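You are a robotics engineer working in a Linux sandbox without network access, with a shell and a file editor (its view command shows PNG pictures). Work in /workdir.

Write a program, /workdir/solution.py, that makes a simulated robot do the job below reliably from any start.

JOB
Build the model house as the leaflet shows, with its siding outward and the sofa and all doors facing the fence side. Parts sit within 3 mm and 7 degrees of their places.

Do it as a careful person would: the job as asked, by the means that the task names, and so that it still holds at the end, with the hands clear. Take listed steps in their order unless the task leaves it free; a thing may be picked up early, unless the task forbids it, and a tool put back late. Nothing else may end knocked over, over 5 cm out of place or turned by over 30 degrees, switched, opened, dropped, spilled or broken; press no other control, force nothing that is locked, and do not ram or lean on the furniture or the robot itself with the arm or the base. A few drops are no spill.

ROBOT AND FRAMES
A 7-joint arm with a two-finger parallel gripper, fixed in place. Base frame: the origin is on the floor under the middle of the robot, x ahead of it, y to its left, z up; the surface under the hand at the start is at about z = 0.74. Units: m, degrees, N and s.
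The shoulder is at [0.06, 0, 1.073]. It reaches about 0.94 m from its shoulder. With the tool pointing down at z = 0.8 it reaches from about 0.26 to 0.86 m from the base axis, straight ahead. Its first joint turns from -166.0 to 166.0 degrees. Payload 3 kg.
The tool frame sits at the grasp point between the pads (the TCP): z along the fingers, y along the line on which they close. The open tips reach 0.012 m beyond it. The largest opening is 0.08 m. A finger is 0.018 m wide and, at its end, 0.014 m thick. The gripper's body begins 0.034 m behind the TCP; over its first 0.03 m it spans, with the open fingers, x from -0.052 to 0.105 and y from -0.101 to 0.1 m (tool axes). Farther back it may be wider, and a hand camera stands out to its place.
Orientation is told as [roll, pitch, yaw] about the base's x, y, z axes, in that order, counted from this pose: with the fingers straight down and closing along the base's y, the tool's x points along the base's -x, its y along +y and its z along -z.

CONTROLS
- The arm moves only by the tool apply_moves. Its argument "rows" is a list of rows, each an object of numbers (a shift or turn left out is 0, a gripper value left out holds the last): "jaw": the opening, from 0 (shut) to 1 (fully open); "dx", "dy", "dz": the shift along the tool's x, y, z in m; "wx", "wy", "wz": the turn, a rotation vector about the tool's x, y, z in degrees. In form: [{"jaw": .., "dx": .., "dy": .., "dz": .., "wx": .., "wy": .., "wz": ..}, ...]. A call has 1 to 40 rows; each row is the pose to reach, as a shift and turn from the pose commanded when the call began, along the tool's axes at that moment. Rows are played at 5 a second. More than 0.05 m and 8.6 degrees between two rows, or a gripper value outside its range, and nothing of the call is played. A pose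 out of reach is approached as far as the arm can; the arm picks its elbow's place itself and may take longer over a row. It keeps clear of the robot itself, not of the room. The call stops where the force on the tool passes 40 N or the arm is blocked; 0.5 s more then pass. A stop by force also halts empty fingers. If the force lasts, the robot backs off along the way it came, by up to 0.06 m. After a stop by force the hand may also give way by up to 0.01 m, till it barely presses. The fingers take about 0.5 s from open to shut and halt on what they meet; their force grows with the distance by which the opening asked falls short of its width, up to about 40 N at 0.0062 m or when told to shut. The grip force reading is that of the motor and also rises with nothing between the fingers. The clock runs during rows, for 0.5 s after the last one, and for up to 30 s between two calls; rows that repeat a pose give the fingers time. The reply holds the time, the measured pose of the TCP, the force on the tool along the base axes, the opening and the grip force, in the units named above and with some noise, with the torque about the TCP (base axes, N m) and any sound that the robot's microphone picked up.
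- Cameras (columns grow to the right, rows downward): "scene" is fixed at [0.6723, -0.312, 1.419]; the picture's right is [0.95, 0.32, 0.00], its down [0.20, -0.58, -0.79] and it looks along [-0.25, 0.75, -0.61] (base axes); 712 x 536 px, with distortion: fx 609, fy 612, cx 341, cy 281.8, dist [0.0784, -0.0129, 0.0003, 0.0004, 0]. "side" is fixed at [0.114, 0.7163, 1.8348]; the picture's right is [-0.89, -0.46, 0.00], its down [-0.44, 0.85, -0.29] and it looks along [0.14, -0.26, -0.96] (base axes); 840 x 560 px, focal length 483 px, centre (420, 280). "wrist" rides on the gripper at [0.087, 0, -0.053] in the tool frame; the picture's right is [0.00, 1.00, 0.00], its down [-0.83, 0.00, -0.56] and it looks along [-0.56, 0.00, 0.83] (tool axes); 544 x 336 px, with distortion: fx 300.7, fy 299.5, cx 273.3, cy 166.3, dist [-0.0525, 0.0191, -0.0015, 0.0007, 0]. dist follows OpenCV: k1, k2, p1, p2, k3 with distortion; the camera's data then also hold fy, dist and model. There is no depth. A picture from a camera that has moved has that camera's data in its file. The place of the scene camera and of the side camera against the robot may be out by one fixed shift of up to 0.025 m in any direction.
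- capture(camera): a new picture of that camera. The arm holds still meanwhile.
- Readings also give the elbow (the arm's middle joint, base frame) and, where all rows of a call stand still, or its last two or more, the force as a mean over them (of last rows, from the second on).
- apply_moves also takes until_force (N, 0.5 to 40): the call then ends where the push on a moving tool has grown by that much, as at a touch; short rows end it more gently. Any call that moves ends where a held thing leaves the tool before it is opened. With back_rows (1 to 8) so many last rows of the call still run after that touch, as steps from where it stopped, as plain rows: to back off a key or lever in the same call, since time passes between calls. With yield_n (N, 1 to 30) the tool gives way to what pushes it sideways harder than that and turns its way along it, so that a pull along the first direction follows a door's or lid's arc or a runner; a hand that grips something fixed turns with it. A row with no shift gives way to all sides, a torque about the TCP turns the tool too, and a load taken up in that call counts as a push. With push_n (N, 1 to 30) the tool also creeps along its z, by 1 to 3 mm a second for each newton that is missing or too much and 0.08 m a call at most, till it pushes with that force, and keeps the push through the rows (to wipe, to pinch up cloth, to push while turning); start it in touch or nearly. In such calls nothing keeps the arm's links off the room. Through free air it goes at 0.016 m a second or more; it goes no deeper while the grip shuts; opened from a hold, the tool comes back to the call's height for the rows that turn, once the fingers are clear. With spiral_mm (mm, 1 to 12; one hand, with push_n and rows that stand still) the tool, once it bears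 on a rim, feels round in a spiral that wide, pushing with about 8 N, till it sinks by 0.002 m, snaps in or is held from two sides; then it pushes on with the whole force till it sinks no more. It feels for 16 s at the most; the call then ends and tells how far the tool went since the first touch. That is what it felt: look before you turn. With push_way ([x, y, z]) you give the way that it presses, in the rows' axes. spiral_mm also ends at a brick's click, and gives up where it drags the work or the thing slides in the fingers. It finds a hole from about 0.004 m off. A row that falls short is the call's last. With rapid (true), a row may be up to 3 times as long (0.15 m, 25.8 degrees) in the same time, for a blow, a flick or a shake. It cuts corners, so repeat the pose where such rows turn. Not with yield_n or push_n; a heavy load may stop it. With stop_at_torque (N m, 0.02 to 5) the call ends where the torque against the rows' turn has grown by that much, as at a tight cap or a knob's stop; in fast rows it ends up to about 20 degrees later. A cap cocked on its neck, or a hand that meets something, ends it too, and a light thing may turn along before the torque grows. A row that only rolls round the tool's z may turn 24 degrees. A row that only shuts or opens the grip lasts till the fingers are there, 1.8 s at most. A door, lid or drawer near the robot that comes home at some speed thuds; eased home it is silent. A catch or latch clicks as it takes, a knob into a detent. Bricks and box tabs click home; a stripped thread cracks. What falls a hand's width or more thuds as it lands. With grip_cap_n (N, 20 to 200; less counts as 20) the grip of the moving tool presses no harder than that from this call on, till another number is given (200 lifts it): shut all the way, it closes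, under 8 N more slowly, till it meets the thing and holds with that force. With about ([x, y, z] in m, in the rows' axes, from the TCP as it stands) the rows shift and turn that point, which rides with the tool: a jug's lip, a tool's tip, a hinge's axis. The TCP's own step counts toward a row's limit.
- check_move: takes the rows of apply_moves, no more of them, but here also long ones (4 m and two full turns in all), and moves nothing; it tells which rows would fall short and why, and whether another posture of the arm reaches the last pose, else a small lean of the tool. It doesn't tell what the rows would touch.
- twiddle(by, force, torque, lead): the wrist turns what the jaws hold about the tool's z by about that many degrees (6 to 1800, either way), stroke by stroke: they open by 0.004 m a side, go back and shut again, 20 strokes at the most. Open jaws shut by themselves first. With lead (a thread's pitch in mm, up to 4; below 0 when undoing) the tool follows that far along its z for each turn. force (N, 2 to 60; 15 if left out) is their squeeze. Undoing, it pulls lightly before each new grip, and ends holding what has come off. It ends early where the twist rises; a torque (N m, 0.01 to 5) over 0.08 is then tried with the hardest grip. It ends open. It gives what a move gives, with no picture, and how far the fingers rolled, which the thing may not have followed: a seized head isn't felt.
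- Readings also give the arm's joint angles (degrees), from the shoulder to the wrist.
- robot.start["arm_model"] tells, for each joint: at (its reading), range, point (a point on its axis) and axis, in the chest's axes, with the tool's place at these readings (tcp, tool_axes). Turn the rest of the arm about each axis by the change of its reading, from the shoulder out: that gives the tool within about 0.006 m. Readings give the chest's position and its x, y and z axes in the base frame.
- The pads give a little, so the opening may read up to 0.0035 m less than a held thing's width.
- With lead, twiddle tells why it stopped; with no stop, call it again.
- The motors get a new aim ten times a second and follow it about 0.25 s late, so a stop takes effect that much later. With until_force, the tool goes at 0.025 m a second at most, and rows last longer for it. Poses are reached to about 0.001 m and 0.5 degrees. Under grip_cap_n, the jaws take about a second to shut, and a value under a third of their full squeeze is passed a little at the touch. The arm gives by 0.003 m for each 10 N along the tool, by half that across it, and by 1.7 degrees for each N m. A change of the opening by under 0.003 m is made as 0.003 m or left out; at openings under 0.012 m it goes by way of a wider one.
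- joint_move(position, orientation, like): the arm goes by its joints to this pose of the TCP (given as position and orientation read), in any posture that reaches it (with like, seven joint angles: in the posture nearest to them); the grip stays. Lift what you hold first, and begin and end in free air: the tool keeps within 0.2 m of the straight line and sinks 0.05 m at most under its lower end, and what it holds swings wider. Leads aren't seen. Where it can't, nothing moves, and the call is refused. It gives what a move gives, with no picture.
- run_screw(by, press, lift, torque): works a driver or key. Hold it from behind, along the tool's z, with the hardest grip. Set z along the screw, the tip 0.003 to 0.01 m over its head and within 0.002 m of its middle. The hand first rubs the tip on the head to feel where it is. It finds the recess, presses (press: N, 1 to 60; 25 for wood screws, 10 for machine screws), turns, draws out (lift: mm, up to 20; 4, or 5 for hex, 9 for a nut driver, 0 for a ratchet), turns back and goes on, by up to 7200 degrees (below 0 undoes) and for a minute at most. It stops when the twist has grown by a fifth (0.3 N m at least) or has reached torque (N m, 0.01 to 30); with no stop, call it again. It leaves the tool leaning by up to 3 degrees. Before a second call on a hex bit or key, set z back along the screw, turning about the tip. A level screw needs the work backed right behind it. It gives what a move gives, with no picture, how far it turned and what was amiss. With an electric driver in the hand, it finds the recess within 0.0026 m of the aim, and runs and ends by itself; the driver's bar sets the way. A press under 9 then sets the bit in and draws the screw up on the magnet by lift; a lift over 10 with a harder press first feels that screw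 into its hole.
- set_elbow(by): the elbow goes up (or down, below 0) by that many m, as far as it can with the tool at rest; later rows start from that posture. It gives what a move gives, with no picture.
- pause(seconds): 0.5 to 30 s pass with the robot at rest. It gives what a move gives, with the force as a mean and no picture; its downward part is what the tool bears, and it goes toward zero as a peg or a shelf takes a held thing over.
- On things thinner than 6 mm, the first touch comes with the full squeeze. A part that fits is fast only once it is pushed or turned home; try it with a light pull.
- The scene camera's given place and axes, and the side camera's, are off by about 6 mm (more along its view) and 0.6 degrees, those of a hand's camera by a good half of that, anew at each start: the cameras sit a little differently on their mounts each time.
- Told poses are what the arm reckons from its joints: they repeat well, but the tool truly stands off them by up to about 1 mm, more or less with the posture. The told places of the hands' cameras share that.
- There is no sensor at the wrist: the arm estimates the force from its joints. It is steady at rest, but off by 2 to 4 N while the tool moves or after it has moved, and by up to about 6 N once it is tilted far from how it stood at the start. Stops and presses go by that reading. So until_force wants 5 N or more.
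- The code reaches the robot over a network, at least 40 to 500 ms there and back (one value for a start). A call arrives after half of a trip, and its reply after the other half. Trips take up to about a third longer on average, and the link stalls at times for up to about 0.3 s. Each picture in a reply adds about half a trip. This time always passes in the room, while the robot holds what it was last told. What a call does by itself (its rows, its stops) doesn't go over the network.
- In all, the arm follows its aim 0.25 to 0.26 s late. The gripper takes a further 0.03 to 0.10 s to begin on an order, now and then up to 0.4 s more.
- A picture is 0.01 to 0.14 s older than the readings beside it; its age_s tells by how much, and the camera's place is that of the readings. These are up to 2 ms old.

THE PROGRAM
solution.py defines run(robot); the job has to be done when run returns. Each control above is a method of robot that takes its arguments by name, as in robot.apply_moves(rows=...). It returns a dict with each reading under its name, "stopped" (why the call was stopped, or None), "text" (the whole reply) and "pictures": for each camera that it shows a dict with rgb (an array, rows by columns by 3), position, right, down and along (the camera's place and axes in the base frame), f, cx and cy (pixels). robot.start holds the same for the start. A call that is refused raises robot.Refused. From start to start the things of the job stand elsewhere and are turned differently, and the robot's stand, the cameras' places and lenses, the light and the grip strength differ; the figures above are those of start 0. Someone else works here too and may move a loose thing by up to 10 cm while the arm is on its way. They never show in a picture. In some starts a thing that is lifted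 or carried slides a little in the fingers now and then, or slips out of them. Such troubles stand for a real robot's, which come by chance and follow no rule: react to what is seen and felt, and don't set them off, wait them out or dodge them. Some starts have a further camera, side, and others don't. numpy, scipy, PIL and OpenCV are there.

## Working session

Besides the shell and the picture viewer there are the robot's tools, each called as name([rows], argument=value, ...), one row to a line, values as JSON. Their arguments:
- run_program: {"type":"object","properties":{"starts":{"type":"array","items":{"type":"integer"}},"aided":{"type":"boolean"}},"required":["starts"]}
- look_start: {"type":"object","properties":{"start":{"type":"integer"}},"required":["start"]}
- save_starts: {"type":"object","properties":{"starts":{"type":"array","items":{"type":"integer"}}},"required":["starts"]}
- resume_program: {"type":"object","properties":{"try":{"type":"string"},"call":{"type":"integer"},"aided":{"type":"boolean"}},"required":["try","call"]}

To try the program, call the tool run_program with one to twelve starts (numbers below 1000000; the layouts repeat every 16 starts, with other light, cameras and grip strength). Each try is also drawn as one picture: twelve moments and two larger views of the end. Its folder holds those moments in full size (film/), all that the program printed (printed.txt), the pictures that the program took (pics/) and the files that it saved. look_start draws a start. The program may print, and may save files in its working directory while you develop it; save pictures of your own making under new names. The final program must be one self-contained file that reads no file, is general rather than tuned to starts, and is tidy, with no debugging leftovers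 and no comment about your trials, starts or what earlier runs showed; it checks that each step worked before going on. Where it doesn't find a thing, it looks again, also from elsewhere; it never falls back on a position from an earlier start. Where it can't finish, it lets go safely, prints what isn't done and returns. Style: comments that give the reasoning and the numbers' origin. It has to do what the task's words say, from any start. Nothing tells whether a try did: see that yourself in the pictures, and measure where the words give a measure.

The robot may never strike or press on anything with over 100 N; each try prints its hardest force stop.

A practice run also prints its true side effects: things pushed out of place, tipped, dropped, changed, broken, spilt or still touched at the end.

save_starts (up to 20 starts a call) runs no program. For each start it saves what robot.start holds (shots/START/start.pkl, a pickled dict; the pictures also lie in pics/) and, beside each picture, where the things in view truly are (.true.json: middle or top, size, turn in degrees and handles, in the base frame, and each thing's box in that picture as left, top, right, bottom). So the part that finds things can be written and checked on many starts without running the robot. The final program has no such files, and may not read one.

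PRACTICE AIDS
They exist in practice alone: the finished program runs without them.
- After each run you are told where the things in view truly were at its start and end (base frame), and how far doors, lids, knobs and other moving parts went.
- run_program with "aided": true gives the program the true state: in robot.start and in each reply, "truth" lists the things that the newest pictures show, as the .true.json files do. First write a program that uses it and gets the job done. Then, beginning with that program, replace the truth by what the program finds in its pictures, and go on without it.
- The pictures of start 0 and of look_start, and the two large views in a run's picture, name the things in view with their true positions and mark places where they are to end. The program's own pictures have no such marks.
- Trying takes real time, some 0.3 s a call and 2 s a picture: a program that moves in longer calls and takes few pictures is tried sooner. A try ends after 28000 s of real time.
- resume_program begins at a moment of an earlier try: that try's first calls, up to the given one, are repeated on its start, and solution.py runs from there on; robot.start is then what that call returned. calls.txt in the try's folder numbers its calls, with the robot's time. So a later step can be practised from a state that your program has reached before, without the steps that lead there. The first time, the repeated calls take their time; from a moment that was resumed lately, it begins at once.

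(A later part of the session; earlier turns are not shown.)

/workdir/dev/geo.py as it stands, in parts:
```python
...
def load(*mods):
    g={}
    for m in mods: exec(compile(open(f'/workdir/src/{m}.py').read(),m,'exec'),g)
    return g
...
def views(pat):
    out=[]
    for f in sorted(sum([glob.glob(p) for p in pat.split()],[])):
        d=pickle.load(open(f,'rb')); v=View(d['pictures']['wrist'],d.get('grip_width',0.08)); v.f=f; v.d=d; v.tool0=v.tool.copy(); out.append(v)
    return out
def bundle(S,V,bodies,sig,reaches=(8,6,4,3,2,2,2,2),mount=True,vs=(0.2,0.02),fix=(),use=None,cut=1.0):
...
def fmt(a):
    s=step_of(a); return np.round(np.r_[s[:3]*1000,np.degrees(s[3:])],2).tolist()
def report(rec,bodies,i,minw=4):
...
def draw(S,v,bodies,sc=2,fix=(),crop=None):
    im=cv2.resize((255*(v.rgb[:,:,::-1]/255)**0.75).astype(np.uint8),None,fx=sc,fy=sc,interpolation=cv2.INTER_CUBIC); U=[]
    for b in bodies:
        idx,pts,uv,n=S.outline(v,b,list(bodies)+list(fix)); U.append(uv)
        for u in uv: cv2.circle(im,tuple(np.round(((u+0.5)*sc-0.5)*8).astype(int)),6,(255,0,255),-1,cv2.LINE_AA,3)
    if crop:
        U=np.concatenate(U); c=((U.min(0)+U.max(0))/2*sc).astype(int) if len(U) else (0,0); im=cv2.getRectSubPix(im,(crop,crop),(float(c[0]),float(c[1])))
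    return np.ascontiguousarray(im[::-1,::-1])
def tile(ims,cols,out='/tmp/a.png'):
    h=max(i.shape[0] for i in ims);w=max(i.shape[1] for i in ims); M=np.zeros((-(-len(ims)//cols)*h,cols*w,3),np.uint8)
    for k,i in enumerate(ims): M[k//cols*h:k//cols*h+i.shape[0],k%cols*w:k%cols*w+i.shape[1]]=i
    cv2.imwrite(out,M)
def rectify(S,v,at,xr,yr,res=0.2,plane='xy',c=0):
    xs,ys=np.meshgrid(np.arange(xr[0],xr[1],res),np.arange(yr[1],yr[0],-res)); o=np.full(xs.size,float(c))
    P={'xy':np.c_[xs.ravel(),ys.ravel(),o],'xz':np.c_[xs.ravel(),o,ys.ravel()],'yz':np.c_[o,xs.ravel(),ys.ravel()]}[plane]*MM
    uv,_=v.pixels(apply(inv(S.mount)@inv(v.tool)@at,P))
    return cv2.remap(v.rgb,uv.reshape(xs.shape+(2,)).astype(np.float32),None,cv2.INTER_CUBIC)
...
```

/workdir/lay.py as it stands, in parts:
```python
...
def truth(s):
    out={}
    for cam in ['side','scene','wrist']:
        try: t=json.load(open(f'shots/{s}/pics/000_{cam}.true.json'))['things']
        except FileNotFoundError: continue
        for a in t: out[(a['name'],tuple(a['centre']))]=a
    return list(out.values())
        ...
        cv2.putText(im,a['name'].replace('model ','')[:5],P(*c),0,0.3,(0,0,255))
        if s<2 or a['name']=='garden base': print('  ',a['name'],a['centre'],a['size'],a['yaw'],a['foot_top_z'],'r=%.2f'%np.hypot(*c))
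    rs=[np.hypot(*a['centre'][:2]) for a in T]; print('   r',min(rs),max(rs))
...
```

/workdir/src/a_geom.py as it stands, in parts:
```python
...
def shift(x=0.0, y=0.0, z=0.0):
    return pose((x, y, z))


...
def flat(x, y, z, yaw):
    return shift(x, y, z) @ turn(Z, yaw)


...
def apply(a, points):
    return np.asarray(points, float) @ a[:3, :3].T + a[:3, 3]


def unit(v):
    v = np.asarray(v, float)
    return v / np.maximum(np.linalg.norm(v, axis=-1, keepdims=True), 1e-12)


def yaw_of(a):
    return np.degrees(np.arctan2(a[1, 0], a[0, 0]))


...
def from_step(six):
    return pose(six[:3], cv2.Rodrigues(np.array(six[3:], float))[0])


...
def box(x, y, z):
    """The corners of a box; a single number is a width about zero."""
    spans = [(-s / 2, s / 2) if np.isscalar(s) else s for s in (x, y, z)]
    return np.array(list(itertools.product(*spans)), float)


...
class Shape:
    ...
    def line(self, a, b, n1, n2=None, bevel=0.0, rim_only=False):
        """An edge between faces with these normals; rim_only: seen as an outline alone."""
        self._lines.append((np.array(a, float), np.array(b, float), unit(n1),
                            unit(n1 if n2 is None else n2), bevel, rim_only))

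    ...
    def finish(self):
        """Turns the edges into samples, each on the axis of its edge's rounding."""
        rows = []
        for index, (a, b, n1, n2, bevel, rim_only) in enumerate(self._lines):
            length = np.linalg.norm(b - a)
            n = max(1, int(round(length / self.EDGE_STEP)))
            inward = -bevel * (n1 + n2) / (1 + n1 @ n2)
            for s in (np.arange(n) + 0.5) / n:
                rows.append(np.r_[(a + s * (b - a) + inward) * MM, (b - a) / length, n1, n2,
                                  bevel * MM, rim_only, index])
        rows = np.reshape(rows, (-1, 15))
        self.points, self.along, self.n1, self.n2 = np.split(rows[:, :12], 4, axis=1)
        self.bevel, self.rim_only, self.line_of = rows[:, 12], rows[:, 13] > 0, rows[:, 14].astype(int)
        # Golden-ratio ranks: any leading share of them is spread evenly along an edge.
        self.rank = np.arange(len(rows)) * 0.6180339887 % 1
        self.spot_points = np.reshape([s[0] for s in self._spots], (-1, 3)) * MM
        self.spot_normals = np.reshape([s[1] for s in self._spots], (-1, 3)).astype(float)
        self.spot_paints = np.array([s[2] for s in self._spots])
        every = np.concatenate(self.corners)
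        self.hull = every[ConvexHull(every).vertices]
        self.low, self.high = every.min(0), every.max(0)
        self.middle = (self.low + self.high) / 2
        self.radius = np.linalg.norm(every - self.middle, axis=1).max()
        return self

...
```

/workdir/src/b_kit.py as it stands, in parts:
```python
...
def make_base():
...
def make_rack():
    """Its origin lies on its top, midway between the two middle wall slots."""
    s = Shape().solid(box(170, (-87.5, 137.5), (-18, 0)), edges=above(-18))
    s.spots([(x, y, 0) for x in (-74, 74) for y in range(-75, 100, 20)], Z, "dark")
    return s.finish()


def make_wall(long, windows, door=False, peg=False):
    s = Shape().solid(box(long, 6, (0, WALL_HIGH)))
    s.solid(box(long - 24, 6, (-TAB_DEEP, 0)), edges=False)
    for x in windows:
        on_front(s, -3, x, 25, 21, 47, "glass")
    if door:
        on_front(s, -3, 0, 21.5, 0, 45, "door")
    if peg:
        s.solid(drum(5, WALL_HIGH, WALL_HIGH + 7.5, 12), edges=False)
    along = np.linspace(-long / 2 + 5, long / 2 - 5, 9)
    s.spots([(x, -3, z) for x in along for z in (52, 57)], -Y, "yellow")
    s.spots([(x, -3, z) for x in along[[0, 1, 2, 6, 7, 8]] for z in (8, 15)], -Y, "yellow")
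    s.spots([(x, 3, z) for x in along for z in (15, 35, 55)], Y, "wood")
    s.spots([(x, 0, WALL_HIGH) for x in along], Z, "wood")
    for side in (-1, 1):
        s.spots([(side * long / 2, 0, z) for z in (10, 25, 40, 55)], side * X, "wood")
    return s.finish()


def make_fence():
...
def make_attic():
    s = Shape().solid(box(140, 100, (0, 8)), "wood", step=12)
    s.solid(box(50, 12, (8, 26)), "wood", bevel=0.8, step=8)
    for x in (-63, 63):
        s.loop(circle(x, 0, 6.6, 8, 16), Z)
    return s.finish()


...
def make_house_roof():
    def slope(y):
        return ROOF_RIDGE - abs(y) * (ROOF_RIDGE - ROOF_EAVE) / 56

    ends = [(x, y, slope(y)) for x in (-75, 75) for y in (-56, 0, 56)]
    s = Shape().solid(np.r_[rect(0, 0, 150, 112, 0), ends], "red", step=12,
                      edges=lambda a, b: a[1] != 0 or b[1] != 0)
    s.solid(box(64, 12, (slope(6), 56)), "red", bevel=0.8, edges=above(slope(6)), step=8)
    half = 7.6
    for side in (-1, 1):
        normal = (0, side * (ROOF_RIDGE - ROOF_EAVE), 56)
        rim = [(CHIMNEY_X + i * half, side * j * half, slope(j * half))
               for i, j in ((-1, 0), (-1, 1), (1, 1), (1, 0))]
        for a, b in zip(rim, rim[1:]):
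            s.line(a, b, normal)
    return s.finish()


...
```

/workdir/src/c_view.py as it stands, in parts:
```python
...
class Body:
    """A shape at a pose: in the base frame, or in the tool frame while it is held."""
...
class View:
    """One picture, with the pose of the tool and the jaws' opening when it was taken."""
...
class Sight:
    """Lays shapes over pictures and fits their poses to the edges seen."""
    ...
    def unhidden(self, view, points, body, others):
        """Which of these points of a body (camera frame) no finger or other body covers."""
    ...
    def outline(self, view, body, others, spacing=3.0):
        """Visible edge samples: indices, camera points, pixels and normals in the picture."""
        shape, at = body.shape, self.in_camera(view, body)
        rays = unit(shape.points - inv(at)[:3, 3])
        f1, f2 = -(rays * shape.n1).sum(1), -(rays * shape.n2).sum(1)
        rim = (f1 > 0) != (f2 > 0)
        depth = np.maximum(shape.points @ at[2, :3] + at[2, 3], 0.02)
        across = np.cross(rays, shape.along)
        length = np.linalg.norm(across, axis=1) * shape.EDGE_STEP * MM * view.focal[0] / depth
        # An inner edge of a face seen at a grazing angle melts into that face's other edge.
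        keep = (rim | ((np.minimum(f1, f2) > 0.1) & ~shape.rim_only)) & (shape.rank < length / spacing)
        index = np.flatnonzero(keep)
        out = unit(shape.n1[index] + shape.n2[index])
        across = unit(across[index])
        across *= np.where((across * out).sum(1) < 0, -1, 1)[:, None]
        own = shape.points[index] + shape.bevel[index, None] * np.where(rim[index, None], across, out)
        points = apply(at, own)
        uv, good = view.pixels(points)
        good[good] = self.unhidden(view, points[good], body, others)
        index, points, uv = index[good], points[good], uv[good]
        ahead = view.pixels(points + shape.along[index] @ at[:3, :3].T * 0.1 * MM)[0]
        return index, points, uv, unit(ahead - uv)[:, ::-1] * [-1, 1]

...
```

View /tmp/a.png

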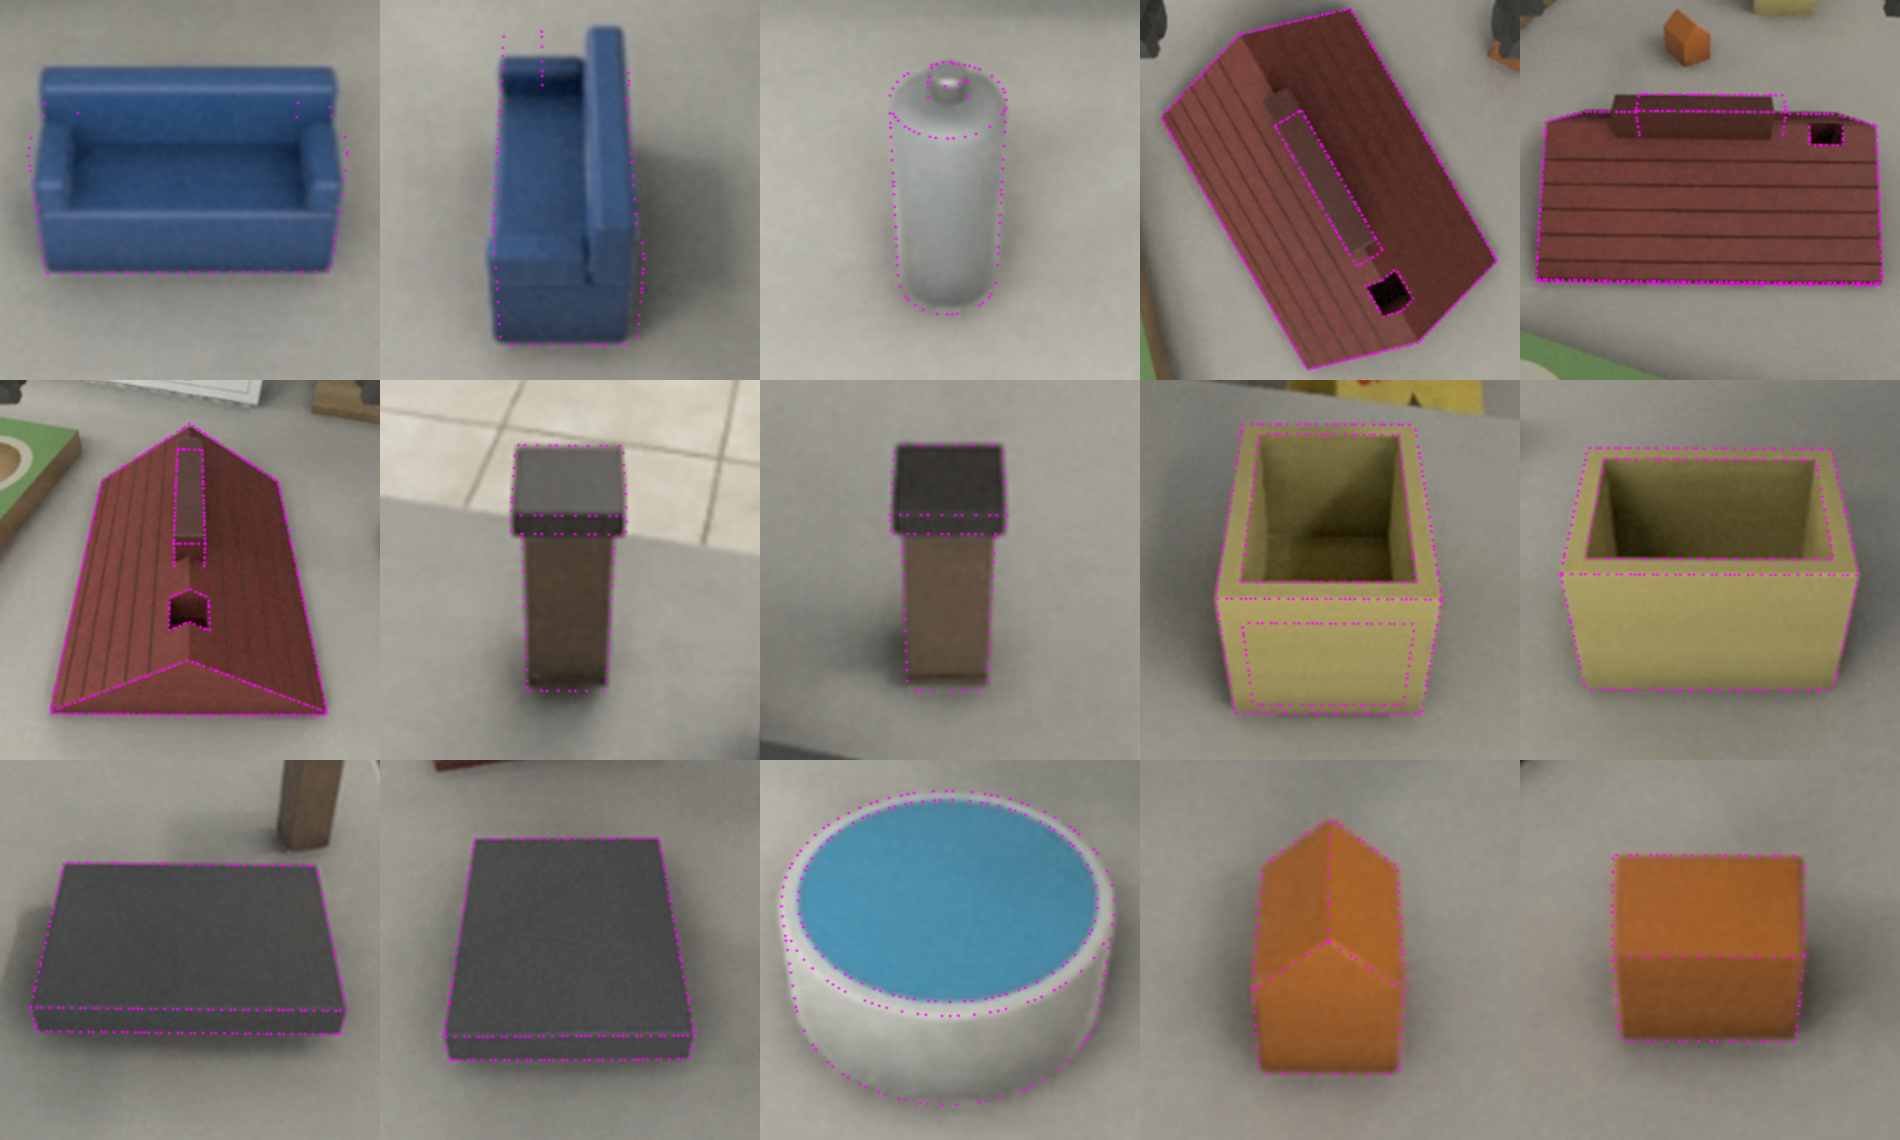

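```bash
cd /workdir; python3 - <<'E'
import re
s=open('src/c_view.py').read()
s=s.replace("good[good] = self.unhidden(view, points[good], body, others)","good[good] = self.unhidden(view, apply(at, shape.sharp[index[good]]), body, others)")
open('src/c_view.py','w').write(s)
s=open('src/a_geom.py').read()
s=s.replace("""        # Golden-ratio""","""        self.sharp = self.points + (self.n1 + self.n2) * (
            self.bevel / (1 + (self.n1 * self.n2).sum(1)))[:, None]
        # Golden-ratio""")
open('src/a_geom.py','w').write(s)
s=open('src/b_kit.py').read()
s=s.replace("box(64, 12, (slope(6), 56))","box((-42, 27), 12, (slope(6), 56))")
open('src/b_kit.py','w').write(s)
E
python3 /tmp/t.py 010001000 sofa houseroof chimney _garage. garageroof doghouse | sed 's/\.0,/,/g; s/\.0\]/]/g; s/, /,/g'
```

```text
n 11590 wmean 0.69 rms 0.276 mount [0.4,-0.31,-4.83,0.24,0.09,-0.21]
base [0.3322 0.4879 0.7601] -45.8
sofa [0.133  0.4214 0.7406] -65.0
  [22,10,0] [-22,10,0] w16/28 [0,0.11,-0.09]
  [22,10,0] [22,-10,0] w7/12 [0.14,-0,-0.1]
  [22,-10,0] [-22,-10,0] w24/29 [-0,0.09,0.07]
  [22,-10,13] [22,-10,0] w5/10 [-0.15,0.16,0]
  [22,-10,13] [-22,-10,13] w78/103 [-0,0.01,0.06]
  [-22,10,0] [-22,-10,0] w12/13 [-0.03,0,-0.02]
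  [-22,10,13] [-22,10,0] w4/11 [0.25,0.02,0]
  [-22,-10,13] [-22,-10,0] w6/10 [0.16,0.14,0]
  [22,10,0] [22,10,13] w4/10 [-0.2,-0.13,0]
  [22,4,26] [22,4,13] w7/13 [-0.08,0.17,-0]
  [22,4,26] [-22,4,26] w18/59 [-0,0.14,0.32]
  [-22,10,26] [-22,10,13] w4/10 [0.22,0.26,-0]
  [-22,4,26] [-22,4,13] w8/11 [0.12,-0.08,0]
  [-22,10,26] [-22,4,26] w6/13 [0.06,0,-0.37]
  [22,10,13] [22,10,26] w9/14 [-0.11,0.05,-0]
  [22,4,26] [22,10,26] w8/18 [0,0,-0.41]
  [-22,10,26] [22,10,26] w69/131 [-0.01,-0.12,0]
  [-17,-10,19] [-17,-10,13] w4/6 [-0.12,0.14,0]
  [-22,-10,19] [-22,-10,13] w5/8 [0.12,0.15,0]
  [-22,4,19] [-22,-10,19] w25/34 [-0.04,-0,0.06]
  [-17,-10,19] [-17,4,19] w15/39 [-0,0,0.35]
  [22,-10,19] [22,-10,13] w5/8 [-0.15,0.06,0]
  [17,-10,19] [17,-10,13] w4/7 [0.05,0.13,0]
  [17,4,19] [17,-10,19] w18/36 [0.05,-0,0.05]
  [22,-10,19] [22,4,19] w27/39 [0.02,0,0.14]
waterheater [0.0455 0.475  0.74  ] 0.1
houseroof [0.5336 0.3121 0.7404] -119.4
  [75,56,0] [75,-56,0] w57/61 [-0.01,0.01,0]
  [-75,56,0] [75,56,0] w71/77 [0,-0,0.01]
  [75,-56,0] [-75,-56,0] w59/75 [0.01,0.12,0.07]
  [75,-56,2] [-75,-56,2] w118/263 [0,-0.37,-0.42]
  [75,-56,2] [75,0,44] w77/129 [0.02,-0.03,-0]
  [-75,56,0] [-75,-56,0] w46/60 [-0.04,-0.04,-0.02]
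  [-75,-56,2] [-75,0,44] w67/122 [0.09,-0.12,0.12]
  [-75,56,2] [-75,0,44] w67/128 [0.03,0.03,-0.01]
  [75,56,2] [75,0,44] w74/123 [-0.08,0.09,0.07]
  [75,56,2] [-75,56,2] w129/261 [-0.02,0.32,-0.44]
  [27,-6,56] [27,-6,39.5] w7/12 [0.03,0.16,-0]
  [27,-6,56] [-42,-6,56] w28/156 [-0,0.2,-0.48]
  [-42,6,56] [-42,6,39.5] w4/12 [-0.51,-0.03,0]
  [-42,-6,56] [-42,-6,39.5] w2/13 [-0.43,0.38,-0]
  [-42,6,56] [-42,-6,56] w5/30 [-0.58,0,-0.03]
  [27,6,39.5] [27,6,56] w8/12 [-0.01,-0.08,-0]
  [27,-6,56] [27,6,56] w11/23 [0.06,-0,-0.43]
  [-42,6,56] [27,6,56] w100/157 [-0.01,-0.11,-0.06]
  [44.4,0,44] [44.4,-7.6,38.3] w4/12 [0.41,0.3,-0.39]
  [44.4,-7.6,38.3] [59.6,-7.6,38.3] w16/25 [-0.01,0.13,0.18]
  [59.6,-7.6,38.3] [59.6,0,44] w10/17 [0.04,0.12,-0.15]
  [44.4,0,44] [44.4,7.6,38.3] w4/16 [0.49,-0.36,-0.48]
  [44.4,7.6,38.3] [59.6,7.6,38.3] w7/24 [-0,-0.46,-0.08]
  [59.6,7.6,38.3] [59.6,0,44] w11/18 [0.09,-0.18,-0.24]
chimney [0.4249 0.0974 0.7398] 147.7
  [7,-7,0] [-7,-7,0] w3/8 [-0,0.13,0.11]
  [7,-7,39] [7,-7,0] w21/30 [-0.05,-0.07,-0]
  [-7,7,39] [-7,7,0] w23/32 [-0.11,-0.03,-0]
  [-7,-7,39] [-7,-7,0] w26/32 [0.08,0.02,-0]
  [7,7,0] [7,7,39] w25/28 [-0.02,-0.05,-0]
  [8.5,8.5,39] [8.5,-8.5,39] w8/12 [0.09,-0,-0.1]
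  [8.5,-8.5,43] [-8.5,-8.5,43] w32/47 [-0,0.09,0.16]
  [-8.5,8.5,43] [-8.5,-8.5,43] w35/47 [0.06,0,0.27]
  [8.5,-8.5,43] [8.5,8.5,43] w30/43 [0,-0,-0.2]
  [-8.5,8.5,43] [8.5,8.5,43] w37/52 [0,-0.08,0.06]
_garage. [0.6913 0.1565 0.7398] 57.9
  [24,33,0] [-24,33,0] w10/28 [-0.01,-0.18,0.12]
  [24,33,0] [24,-33,0] w7/35 [0.12,-0.02,-0.09]
  [24,-33,0] [-24,-33,0] w8/28 [-0.01,-0.02,-0.01]
  [24,-33,44] [24,-33,0] w25/34 [-0.03,0.03,0]
  [24,-33,44] [-24,-33,44] w75/100 [-0,0.05,-0.01]
  [-24,33,0] [-24,-33,0] w15/35 [0.13,0,0.09]
  [-24,33,44] [-24,33,0] w29/34 [0.03,0.01,-0]
  [-24,-33,44] [-24,-33,0] w27/32 [0.15,-0.06,0]
  [-24,33,44] [-24,-33,44] w44/133 [0.15,-0,-0.01]
  [24,33,0] [24,33,44] w29/33 [0.03,-0.09,0]
  [24,-33,44] [24,33,44] w84/131 [-0.1,0,0.12]
  [-24,33,44] [24,33,44] w32/97 [0,-0.26,0.28]
  [-19,-28,44] [19,-28,44] w51/74 [0,0.05,-0.15]
  [19,-28,44] [19,28,44] w95/111 [0.04,-0,-0.09]
  [19,28,44] [-19,28,44] w54/71 [-0,0.17,-0.06]
  [-19,28,44] [-19,-28,44] w90/110 [-0.11,0,0.01]
  [19,-33,4] [19,-33,36] w6/11 [0.15,-0.03,-0]
  [19,-33,36] [-19,-33,36] w13/24 [-0,-0.13,-0.11]
  [-19,-33,36] [-19,-33,4] w6/12 [-0.17,-0.03,-0]
garageroof [0.4088 0.1681 0.7476] -46.1
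  [27,36,0] [-27,36,0] w5/36 [0.01,0.29,-0.21]
  [27,36,0] [27,-36,0] w7/46 [0.17,-0,-0.13]
  [27,-36,0] [-27,-36,0] w28/36 [0.01,-0.03,-0.02]
  [27,-36,9] [27,-36,0] w5/8 [-0.2,0.01,0]
  [27,-36,9] [-27,-36,9] w128/144 [-0,0.03,-0.08]
  [-27,36,0] [-27,-36,0] w22/46 [-0,0.01,-0]
  [-27,36,9] [-27,36,0] w6/8 [0.05,-0.14,0]
  [-27,-36,9] [-27,-36,0] w5/8 [0.15,0.07,0]
  [-27,36,9] [-27,-36,9] w147/188 [-0.03,0,-0.14]
  [27,36,0] [27,36,9] w7/10 [0.03,-0.22,0]
  [27,-36,9] [27,36,9] w164/191 [-0.02,-0,0.1]
  [-27,36,9] [27,36,9] w86/145 [-0.01,-0.13,0.24]
pool [0.2205 0.3378 0.7396] 0.2
doghouse [0.6492 0.267  0.7397] -86.2
  [11,14,0] [11,-14,0] w10/17 [-0.15,-0,0.12]
  [11,14,0] [-11,14,0] w8/14 [-0,-0.01,0.01]
  [11,-14,0] [-11,-14,0] w11/12 [0,0.06,0.05]
  [11,-14,20] [11,-14,0] w8/17 [-0.08,0.36,0]
  [11,-14,20] [0,-14,30] w9/26 [-0.01,0.29,-0.01]
  [-11,-14,20] [-11,-14,0] w12/16 [0.08,0.05,0]
  [-11,14,20] [-11,-14,20] w34/41 [0.03,0,0.07]
  [-11,14,0] [-11,-14,0] w10/17 [-0.03,0,-0.02]
  [-11,14,20] [-11,14,0] w8/16 [0.25,-0.06,0]
  [11,14,0] [11,14,20] w16/18 [-0.06,-0.08,-0]
  [0,14,30] [11,14,20] w22/28 [-0.02,-0.15,-0.02]
  [11,-14,20] [11,14,20] w33/41 [0.07,-0,-0.02]
  [-11,-14,20] [0,-14,30] w13/30 [0.06,0.07,-0.08]
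  [0,14,30] [0,-14,30] w35/59 [-0.08,0,-0.13]
  [0,14,30] [-11,14,20] w21/26 [0.02,-0.1,-0.02]
```

```bash
cd /workdir; sed -i 's/box((-42, 27), 12/box((-43, 27), 12/' src/b_kit.py; cat > /tmp/t.py <<'E'
exec(open('dev/geo.py').read())
S=Sight(); V=views('runs/005_start10/*base.pkl runs/005_start10/*rack.pkl runs/005_start10/*attic.pkl')
K=flat(0.444,0.4045,0.758,-76)
Bs=[Body('base',make_base(),flat(0.4874,0.0824,0.76,-76.57)),Body('rack',make_rack(),K),
Body('door',make_wall(119,(-36,36),door=True),K@shift(y=-0.0675)),Body('e1',make_wall(96,(0,),peg=True),K@shift(y=-0.0225)),Body('e2',make_wall(96,(0,),peg=True),K@shift(y=0.0225)),Body('win',make_wall(119,(-36,0,36)),K@shift(y=0.0675)),
Body('f1',make_fence(),K@shift(-0.045,0.1225)),Body('f2',make_fence(),K@shift(0.045,0.1225)),Body('attic',make_attic(),flat(0.597,-0.217,0.74,-71))]
rec=bundle(S,V,Bs,[(2,2,.2,.05,.05,1)]*len(Bs),reaches=(4,4,4,3,3,3),use=lambda v,b:b.name in v.f or b.name=='base' or ('rack' in v.f and b.name!='attic'),vs=(0.3,0.02))
for i,b in enumerate(Bs):
    print(b.name,b.at[:3,3].round(4),yaw_of(b.at).round(1),fmt(inv(Bs[2].at)@b.at))
    if b.name in sys.argv[1:]: report(rec,Bs,i,5)
vs=[v for v in V if 'rack' in v.f]
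tile([draw(S,v,Bs,1.75) for v in (vs[1],vs[2],vs[4],vs[7])],2)
E
python3 /tmp/t.py rack door e1 attic | sed 's/\.0,/,/g; s/\.0\]/]/g; s/, /,/g'
```

```text
n 19278 wmean 0.49 rms 0.316 mount [0.3,-1.17,0.62,0.05,0.01,-0.01]
base [0.4869 0.0829 0.7603] -76.5 [322.82,29.51,2.51,0.04,-0,-0.93]
rack [0.4427 0.4018 0.7581] -75.5 [2.99,65.9,0.45,0.03,0,0.14]
  [85,-87.5,0] [-85,-87.5,0] w175/299 [-0.01,-0,-0.07]
  [85,-87.5,0] [85,137.5,0] w105/526 [0.13,-0,0.7]
  [-85,137.5,0] [85,137.5,0] w42/124 [-0.04,-0.08,0.09]
door [0.3781 0.3883 0.7576] -75.6 [0,0,0,0,0,0]
  [59.5,-3,62] [59.5,-3,0] w47/77 [-0.29,-0.38,-0.01]
  [59.5,-3,62] [-59.5,-3,62] w220/369 [-0.04,0.1,0.1]
  [-59.5,3,62] [-59.5,3,0] w14/51 [-0.07,0.61,0.01]
  [-59.5,-3,62] [-59.5,-3,0] w34/65 [-0.15,0,-0.02]
  [-59.5,3,62] [-59.5,-3,62] w8/17 [-0.05,-0.02,0.17]
  [59.5,3,0] [59.5,3,62] w28/68 [0.04,0.1,-0]
  [-59.5,3,62] [59.5,3,62] w134/310 [-0.04,-0.12,0.11]
  [-48.5,-3,21] [-23.5,-3,21] w10/28 [0.02,0.31,-0.48]
  [-23.5,-3,47] [-48.5,-3,47] w5/31 [-0,0.15,0.34]
  [-48.5,-3,47] [-48.5,-3,21] w14/22 [0.17,0.06,0]
  [23.5,-3,21] [48.5,-3,21] w9/28 [-0,-0.17,0.42]
  [48.5,-3,21] [48.5,-3,47] w10/22 [-0.43,-0.38,-0.01]
  [10.8,-3,0] [10.8,-3,45] w16/32 [0.21,-0.35,-0.01]
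  [10.8,-3,45] [-10.8,-3,45] w11/28 [-0,-0.02,0.29]
  [-10.8,-3,45] [-10.8,-3,0] w20/30 [-0.11,0.63,0.01]
e1 [0.4218 0.3995 0.7578] -75.6 [-0.02,45.15,0.17,0.01,0.01,-0.03]
  [48,-3,62] [48,-3,0] w53/77 [0.07,0.2,-0.03]
  [48,-3,62] [-48,-3,62] w137/270 [-0.02,0.02,0.04]
  [-48,3,62] [-48,3,0] w20/36 [-0.52,0.31,-0]
  [-48,-3,62] [-48,-3,0] w42/49 [-0.15,0.23,0]
  [-48,3,62] [-48,-3,62] w6/11 [0.11,0,0.33]
  [48,3,0] [48,3,62] w28/65 [0,-0.06,0.01]
  [48,-3,62] [48,3,62] w8/17 [0.09,-0,0.06]
  [-48,3,62] [48,3,62] w159/275 [-0.01,-0.06,0.04]
  [-12.5,-3,47] [-12.5,-3,21] w8/10 [0.1,0.01,0]
e2 [0.4656 0.4107 0.7579] -75.5 [0,90.34,0.25,-0.01,0,0.14]
win [0.5093 0.4219 0.758 ] -75.6 [0.02,135.5,0.36,-0,-0.01,0.02]
f1 [0.5517 0.4783 0.7578] -76.8 [-44.02,190.58,0.17,-0,0.02,-1.17]
f2 [0.5736 0.3906 0.7579] -76.7 [46.32,190,0.24,-0,0.02,-1.14]
attic [ 0.5965 -0.2172  0.7398] -71.3 [640.81,61.1,-18.05,0.01,0.04,4.31]
  [70,50,0] [70,-50,0] w24/81 [0.08,0.02,-0.05]
  [70,-50,0] [-70,-50,0] w24/96 [-0.03,0.02,0.01]
  [70,-50,8] [-70,-50,8] w86/296 [-0.03,0.07,0.19]
  [-70,50,0] [-70,-50,0] w17/80 [-0.01,0,-0]
  [-70,50,8] [-70,-50,8] w57/226 [-0.02,-0.01,0.19]
  [70,-50,8] [70,50,8] w47/222 [0.06,0.01,0.24]
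  [-70,50,8] [70,50,8] w118/259 [-0,-0.14,0.33]
  [25,-6,8] [-25,-6,8] w28/58 [0,0.05,0.22]
  [25,-6,26] [-25,-6,26] w17/71 [0,0.01,0.62]
  [-25,6,26] [-25,6,8] w6/9 [0.01,-0.1,-0]
  [-25,6,26] [-25,-6,26] w8/26 [-0.07,-0,-0.33]
  [-25,6,26] [25,6,26] w24/97 [-0.01,-0.13,-0.18]
```

View /tmp/a.png

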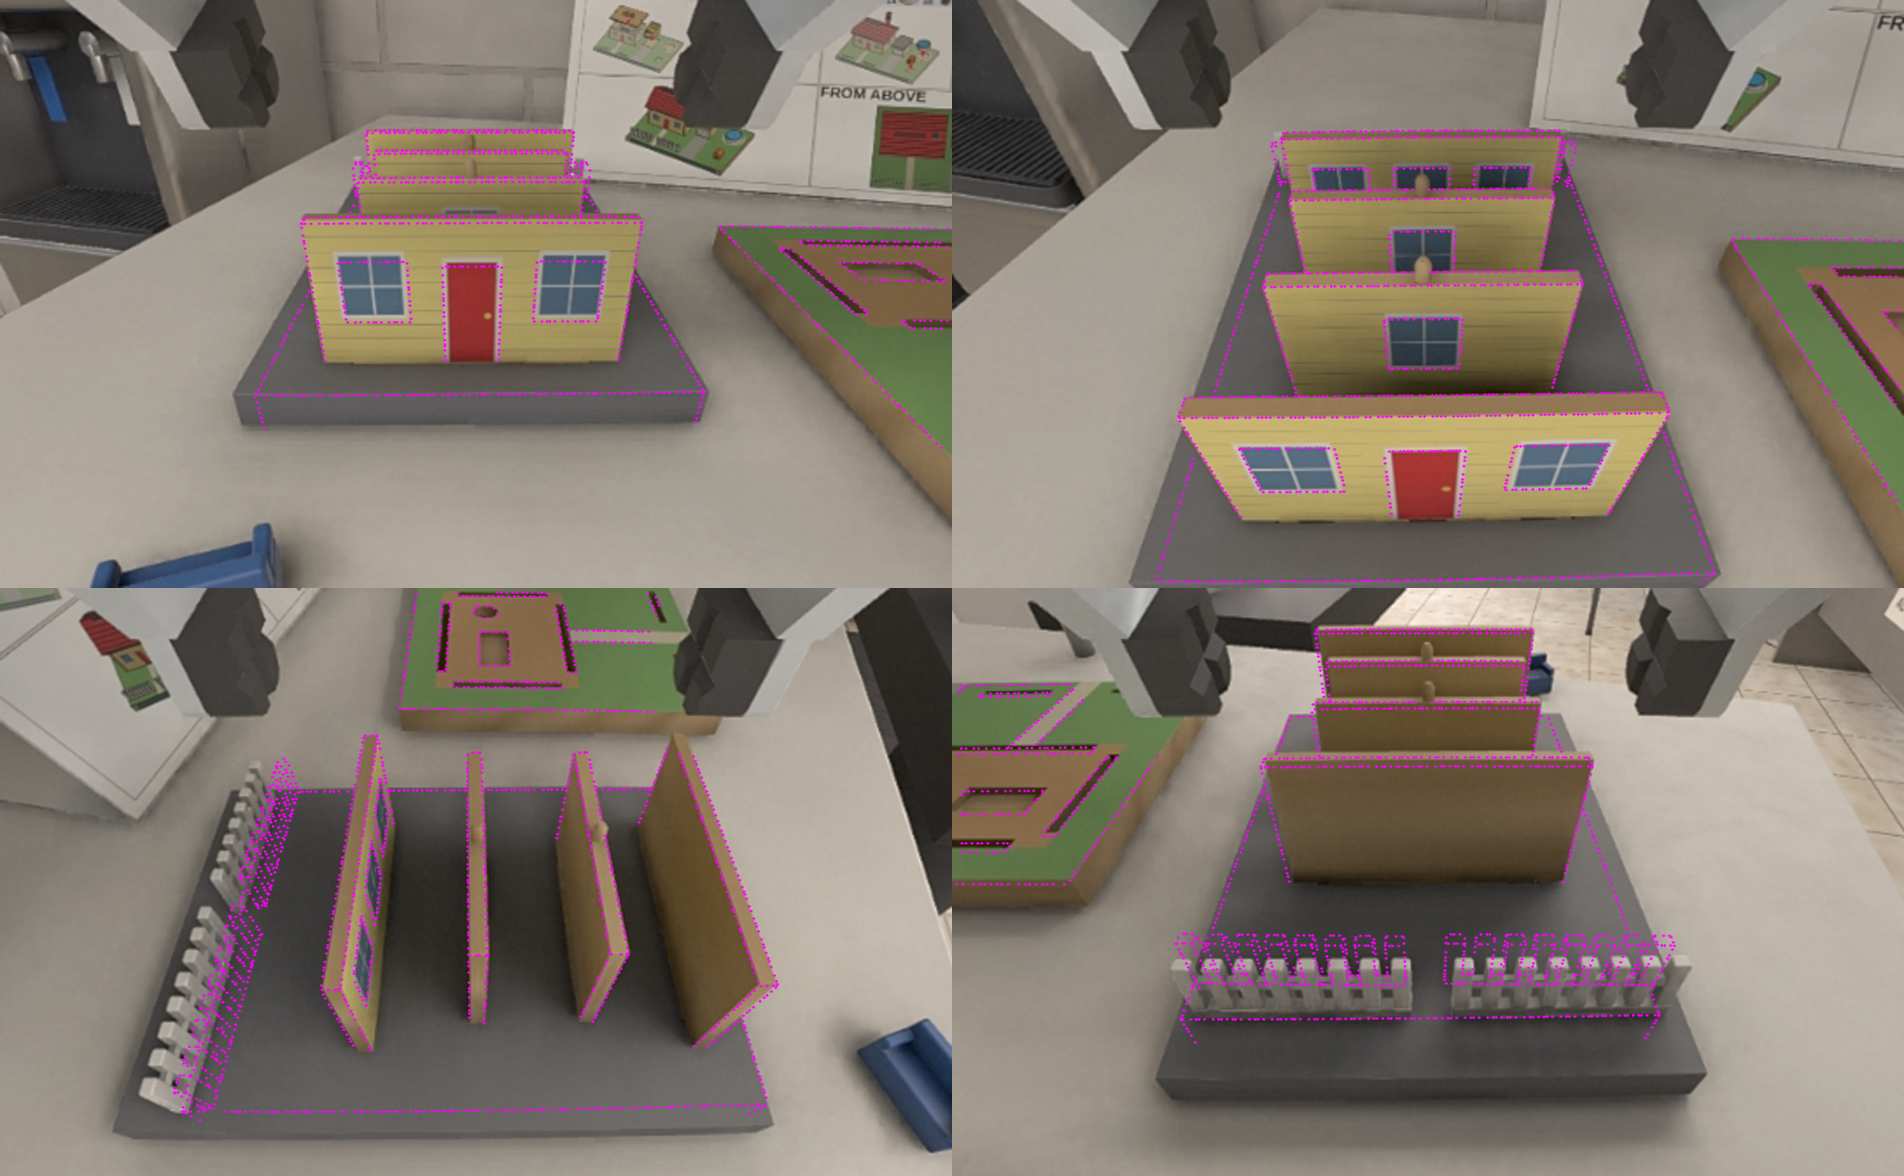

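```bash
cd /workdir; sed -i 's/box(170, (-87.5, 137.5), (-18, 0))/box(176, (-89, 157), (-18, 0))/; s/on_front(s, -3, x, 25, 21, 47, "glass")/on_front(s, -3, x, 22.5, 22.5, 47.5, "glass")/; s/on_front(s, -3, 0, 21.5, 0, 45, "door")/on_front(s, -3, 0, 19, 0, 45, "door")/' src/b_kit.py; sed -i 's/0.1225/0.1355/g; s/(-36,36)/(-37,37)/; s/(-36,0,36)/(-37,0,37)/' /tmp/t.py; python3 /tmp/t.py rack win door f2 | sed 's/\.0,/,/g; s/\.0\]/]/g; s/, /,/g' | grep -v '^  \[-\?59'
cat > /tmp/t2.py <<'E'
exec(open('dev/geo.py').read())
V=views('runs/003_start3/*.pkl runs/002_start3/002*.pkl')
S=Sight(); S.mount=TOLD_MOUNT@from_step(np.r_[np.array([0.4,-0.31,-4.83])*MM,np.radians([0.24,0.09,-0.21])])
def ray(v,u,s,ox,oy,rot=True):
    p=np.array([u[0]-ox,u[1]-oy])/s
    if rot: p=np.array([543,335])-p
    n=cv2.undistortPoints(p.reshape(1,1,2),np.array([[v.focal[0],0,v.centre[0]],[0,v.focal[1],v.centre[1]],[0,0,1]]),v.dist).ravel()
    C=v.tool@S.mount; return C[:3,3],unit(C[:3,:3]@[n[0],n[1],1])
def tri(rs):
    A=sum(np.eye(3)-np.outer(d,d) for o,d in rs); b=sum((np.eye(3)-np.outer(d,d))@o for o,d in rs); return np.linalg.solve(A,b)
B=inv(flat(0.332,0.4879,0.74,-45.8))
v1,v2,v3,v4,v5,v6=V[1:7] if '002_start3' in V[0].f else V[:6]; v0=[v for v in V if '002_start3' in v.f][0]
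R=lambda v,u,k:ray(v,u,1.7,925*(k%2),571*(k//2))
for n,rs in [('bl',[R(v5,(226,1557),4),ray(v0,(1093,940),2.5,0,840,False)]),('br',[R(v6,(1737,1577),5),ray(v0,(81,916),2.5,0,840,False)]),
  ('x23',[R(v1,(490,138),0),R(v2,(972,143),1)]),('x56',[R(v1,(489,358),0),R(v2,(999,361),1),R(v3,(490,723),2),R(v4,(974,727),3)]),('mid',[R(v3,(729,950),2),R(v4,(1236,952),3),R(v5,(743,1342),4),R(v6,(1231,1342),5)]),('x34',[R(v1,(757,141),0),R(v2,(1233,145),1)])]:
    print(n,(apply(B,tri(rs))*1000).round(1))
import pickle; pickle.dump((R(v2,(1802,63),1),),open('/tmp/r.pkl','wb')); o,d=R(v2,(1802,63),1); print([ (apply(B,o+d*t)*1000).round(0) for t in (0.22,0.24,0.26,0.28)])
E
python3 /tmp/t2.py
```

```text
n 19496 wmean 0.54 rms 0.317 mount [0.09,-0.95,0.88,0.06,0.03,0.02]
base [0.4871 0.0828 0.7601] -76.6 [322.74,29.46,2.28,0.03,0,-0.93]
rack [0.4441 0.4037 0.758 ] -75.5 [1.23,67.41,0.24,-0.03,-0.02,0.11]
  [88,-89,0] [-88,-89,0] w188/314 [-0.02,0.01,-0.02]
  [88,-89,0] [88,157,0] w255/567 [0.09,-0.05,0.29]
  [-88,157,0] [88,157,0] w96/389 [0.01,-0.01,-0.24]
door [0.3785 0.3881 0.7578] -75.6 [0,0,0,0,0,0]
  [-48.2,-3,22.5] [-25.8,-3,22.5] w18/25 [-0,0.11,-0.13]
  [-25.8,-3,22.5] [-25.8,-3,47.5] w16/18 [-0.12,0.39,0.01]
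  [-25.8,-3,47.5] [-48.2,-3,47.5] w15/28 [-0,-0.05,0.19]
  [-48.2,-3,47.5] [-48.2,-3,22.5] w17/19 [0.05,0.02,0]
  [25.8,-3,22.5] [48.2,-3,22.5] w6/27 [-0.01,0.5,-0.41]
  [48.2,-3,22.5] [48.2,-3,47.5] w14/19 [-0.25,-0.51,-0.01]
  [48.2,-3,47.5] [25.8,-3,47.5] w6/27 [-0,0.03,0.41]
  [25.8,-3,47.5] [25.8,-3,22.5] w14/21 [-0.02,-0.64,-0.01]
  [9.5,-3,0] [9.5,-3,45] w10/28 [-0.34,-0.31,-0.01]
  [9.5,-3,45] [-9.5,-3,45] w12/24 [-0,-0.08,0.29]
  [-9.5,-3,45] [-9.5,-3,0] w5/31 [0.5,0.28,0]
e1 [0.4222 0.3993 0.7579] -75.7 [0.02,45.08,0.15,0.02,0.01,-0.05]
e2 [0.4658 0.4105 0.758 ] -75.5 [0.02,90.19,0.19,-0.01,-0.01,0.15]
win [0.5095 0.4217 0.758 ] -75.6 [0.01,135.3,0.22,-0.02,-0.02,-0.01]
  [-48.2,-3,22.5] [-25.8,-3,22.5] w15/25 [0,-0.12,0.57]
  [-25.8,-3,22.5] [-25.8,-3,47.5] w12/26 [0.09,-0.15,0.01]
  [-25.8,-3,47.5] [-48.2,-3,47.5] w32/51 [0.01,-0.14,0.39]
  [-48.2,-3,47.5] [-48.2,-3,22.5] w9/25 [0.2,-0.19,0.01]
  [-11.2,-3,22.5] [11.2,-3,22.5] w12/26 [-0.01,-0.17,1.02]
  [11.2,-3,22.5] [11.2,-3,47.5] w10/22 [-0.07,-0.29,-0]
  [11.2,-3,47.5] [-11.2,-3,47.5] w38/50 [-0,-0.07,0.26]
  [-11.2,-3,47.5] [-11.2,-3,22.5] w9/28 [0.16,-0.25,0.01]
  [25.8,-3,22.5] [48.2,-3,22.5] w9/23 [0,-0.24,1.14]
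  [48.2,-3,22.5] [48.2,-3,47.5] w13/25 [-0.17,-0.02,-0.01]
  [48.2,-3,47.5] [25.8,-3,47.5] w29/48 [-0,0.02,0.4]
  [25.8,-3,47.5] [25.8,-3,22.5] w14/26 [0.15,-0.14,-0.01]
f1 [0.5642 0.4818 0.7578] -75.5 [-44.66,203.14,-0.02,-0.01,0.01,0.14]
f2 [0.5865 0.3946 0.7577] -76.0 [45.41,203.15,-0.08,-0.01,0.01,-0.38]
  [38,-2.2,5] [-38,-2.2,5] w34/131 [0.04,0.03,-0.16]
  [-38,2.2,5] [38,2.2,5] w27/61 [0.01,0.04,0.3]
  [-32,-2.2,28] [-32,-2.2,5] w15/27 [-0.11,0,0.01]
  [-32,-2.2,28] [-38,-2.2,28] w5/14 [0.02,-0.13,-0.1]
  [-38,2.2,28] [-38,2.2,5] w21/26 [-0.07,-0.06,-0.01]
  [-38,2.2,28] [-32,2.2,28] w6/12 [0.02,-0.01,0.21]
  [-22,-2.2,28] [-22,-2.2,5] w16/23 [-0.02,0.05,-0.01]
  [-22,-2.2,28] [-28,-2.2,28] w6/17 [0,-0.12,-0.24]
  [-28,2.2,28] [-28,2.2,5] w10/18 [0.1,0.07,-0.02]
  [-28,2.2,28] [-22,2.2,28] w6/12 [0.01,-0.1,0.43]
  [-12,-2.2,28] [-12,-2.2,5] w13/27 [0.02,0.2,0.01]
  [-12,-2.2,28] [-18,-2.2,28] w5/16 [0.01,-0.17,-0.24]
  [-18,2.2,28] [-18,2.2,5] w13/28 [0.04,0.16,-0.01]
  [-18,-2.2,28] [-18,-2.2,5] w6/22 [0.12,0.25,0.01]
  [-18,2.2,28] [-12,2.2,28] w7/16 [0.01,0.28,0.01]
  [-2,-2.2,28] [-2,-2.2,5] w12/24 [0.03,0.07,0.01]
  [-2,-2.2,28] [-8,-2.2,28] w10/21 [0.02,-0.06,-0.1]
  [-8,2.2,28] [-8,2.2,5] w8/24 [0.04,0.16,-0.01]
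  [-8,-2.2,28] [-8,-2.2,5] w6/26 [0.16,0.32,0]
  [-8,2.2,28] [-2,2.2,28] w5/14 [0.01,0.35,0.06]
  [8,-2.2,28] [8,-2.2,5] w12/26 [-0.01,0.13,0.03]
  [8,-2.2,28] [2,-2.2,28] w11/21 [0.02,-0.08,-0.1]
  [2,2.2,28] [2,2.2,5] w7/22 [0.09,0.23,-0.02]
  [2,-2.2,28] [2,-2.2,5] w12/33 [0.02,0.1,0.02]
  [18,-2.2,28] [18,-2.2,5] w14/27 [0.04,0.08,0.02]
  [18,-2.2,28] [12,-2.2,28] w6/17 [0.03,-0.08,-0.14]
  [12,2.2,28] [12,2.2,5] w9/30 [0.12,0.29,-0.02]
  [12,-2.2,28] [12,-2.2,5] w11/26 [-0.17,-0.09,0.02]
  [28,-2.2,28] [28,-2.2,5] w13/29 [-0.03,0.1,0.03]
  [28,-2.2,28] [22,-2.2,28] w7/15 [0.02,-0.03,-0.01]
  [22,-2.2,28] [22,-2.2,5] w14/33 [-0.19,0.03,0.02]
  [38,-2.2,28] [38,-2.2,5] w15/39 [-0.33,-0.09,0.02]
  [38,-2.2,28] [32,-2.2,28] w6/16 [0.02,-0.06,-0.1]
  [32,-2.2,28] [32,-2.2,5] w12/30 [-0.29,-0.1,0.01]
attic [ 0.5967 -0.2174  0.7398] -71.3 [640.75,61.05,-18.17,0,0.03,4.31]
bl [-150.7  209.6    6. ]
br [2.737e+02 2.017e+02 2.000e-01]
x23 [-38.  341.1 238.3]
x56 [-37.8 297.2 164. ]
mid [ 61.2 252.1  86.7]
x34 [ 64.2 340.7 236.9]
[array([256., 326., 272.]), array([268., 341., 267.]), array([280., 357., 263.]), array([293., 372., 259.])]
```

```bash
cd /workdir; cat > /tmp/t2.py <<'E'
exec(open('dev/geo.py').read()); sys.path.insert(0,'.')
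from lay import truth
S=Sight(); ims=[]
for s in range(16):
    d=pickle.load(open(f'shots/{s}/start.pkl','rb')); v=View(d['pictures']['side'])
    b=[t for t in truth(s) if t['name']=='garden base'][0]; y=b['yaw']; y=y-180 if y>0 else y
    B=flat(*b['centre'][:2],0.74,y)
    im=np.ascontiguousarray(rectify(S,v,B,(-650,750),(-420,560),3.0)[:,:,::-1].clip(0,255).astype(np.uint8))
    r=apply(inv(B),[0,0,0])*1000; cv2.putText(im,f'{s} robot {r[0]:.0f},{r[1]:.0f}',(5,320),0,0.5,(0,255,255),1)
    for yy in (200,400): cv2.line(im,(0,int((560-yy)/3)),(466,int((560-yy)/3)),(255,0,255),1)
    ims.append(im)
tile(ims,4)
E
python3 /tmp/t2.py
```

```text
(no output)
```

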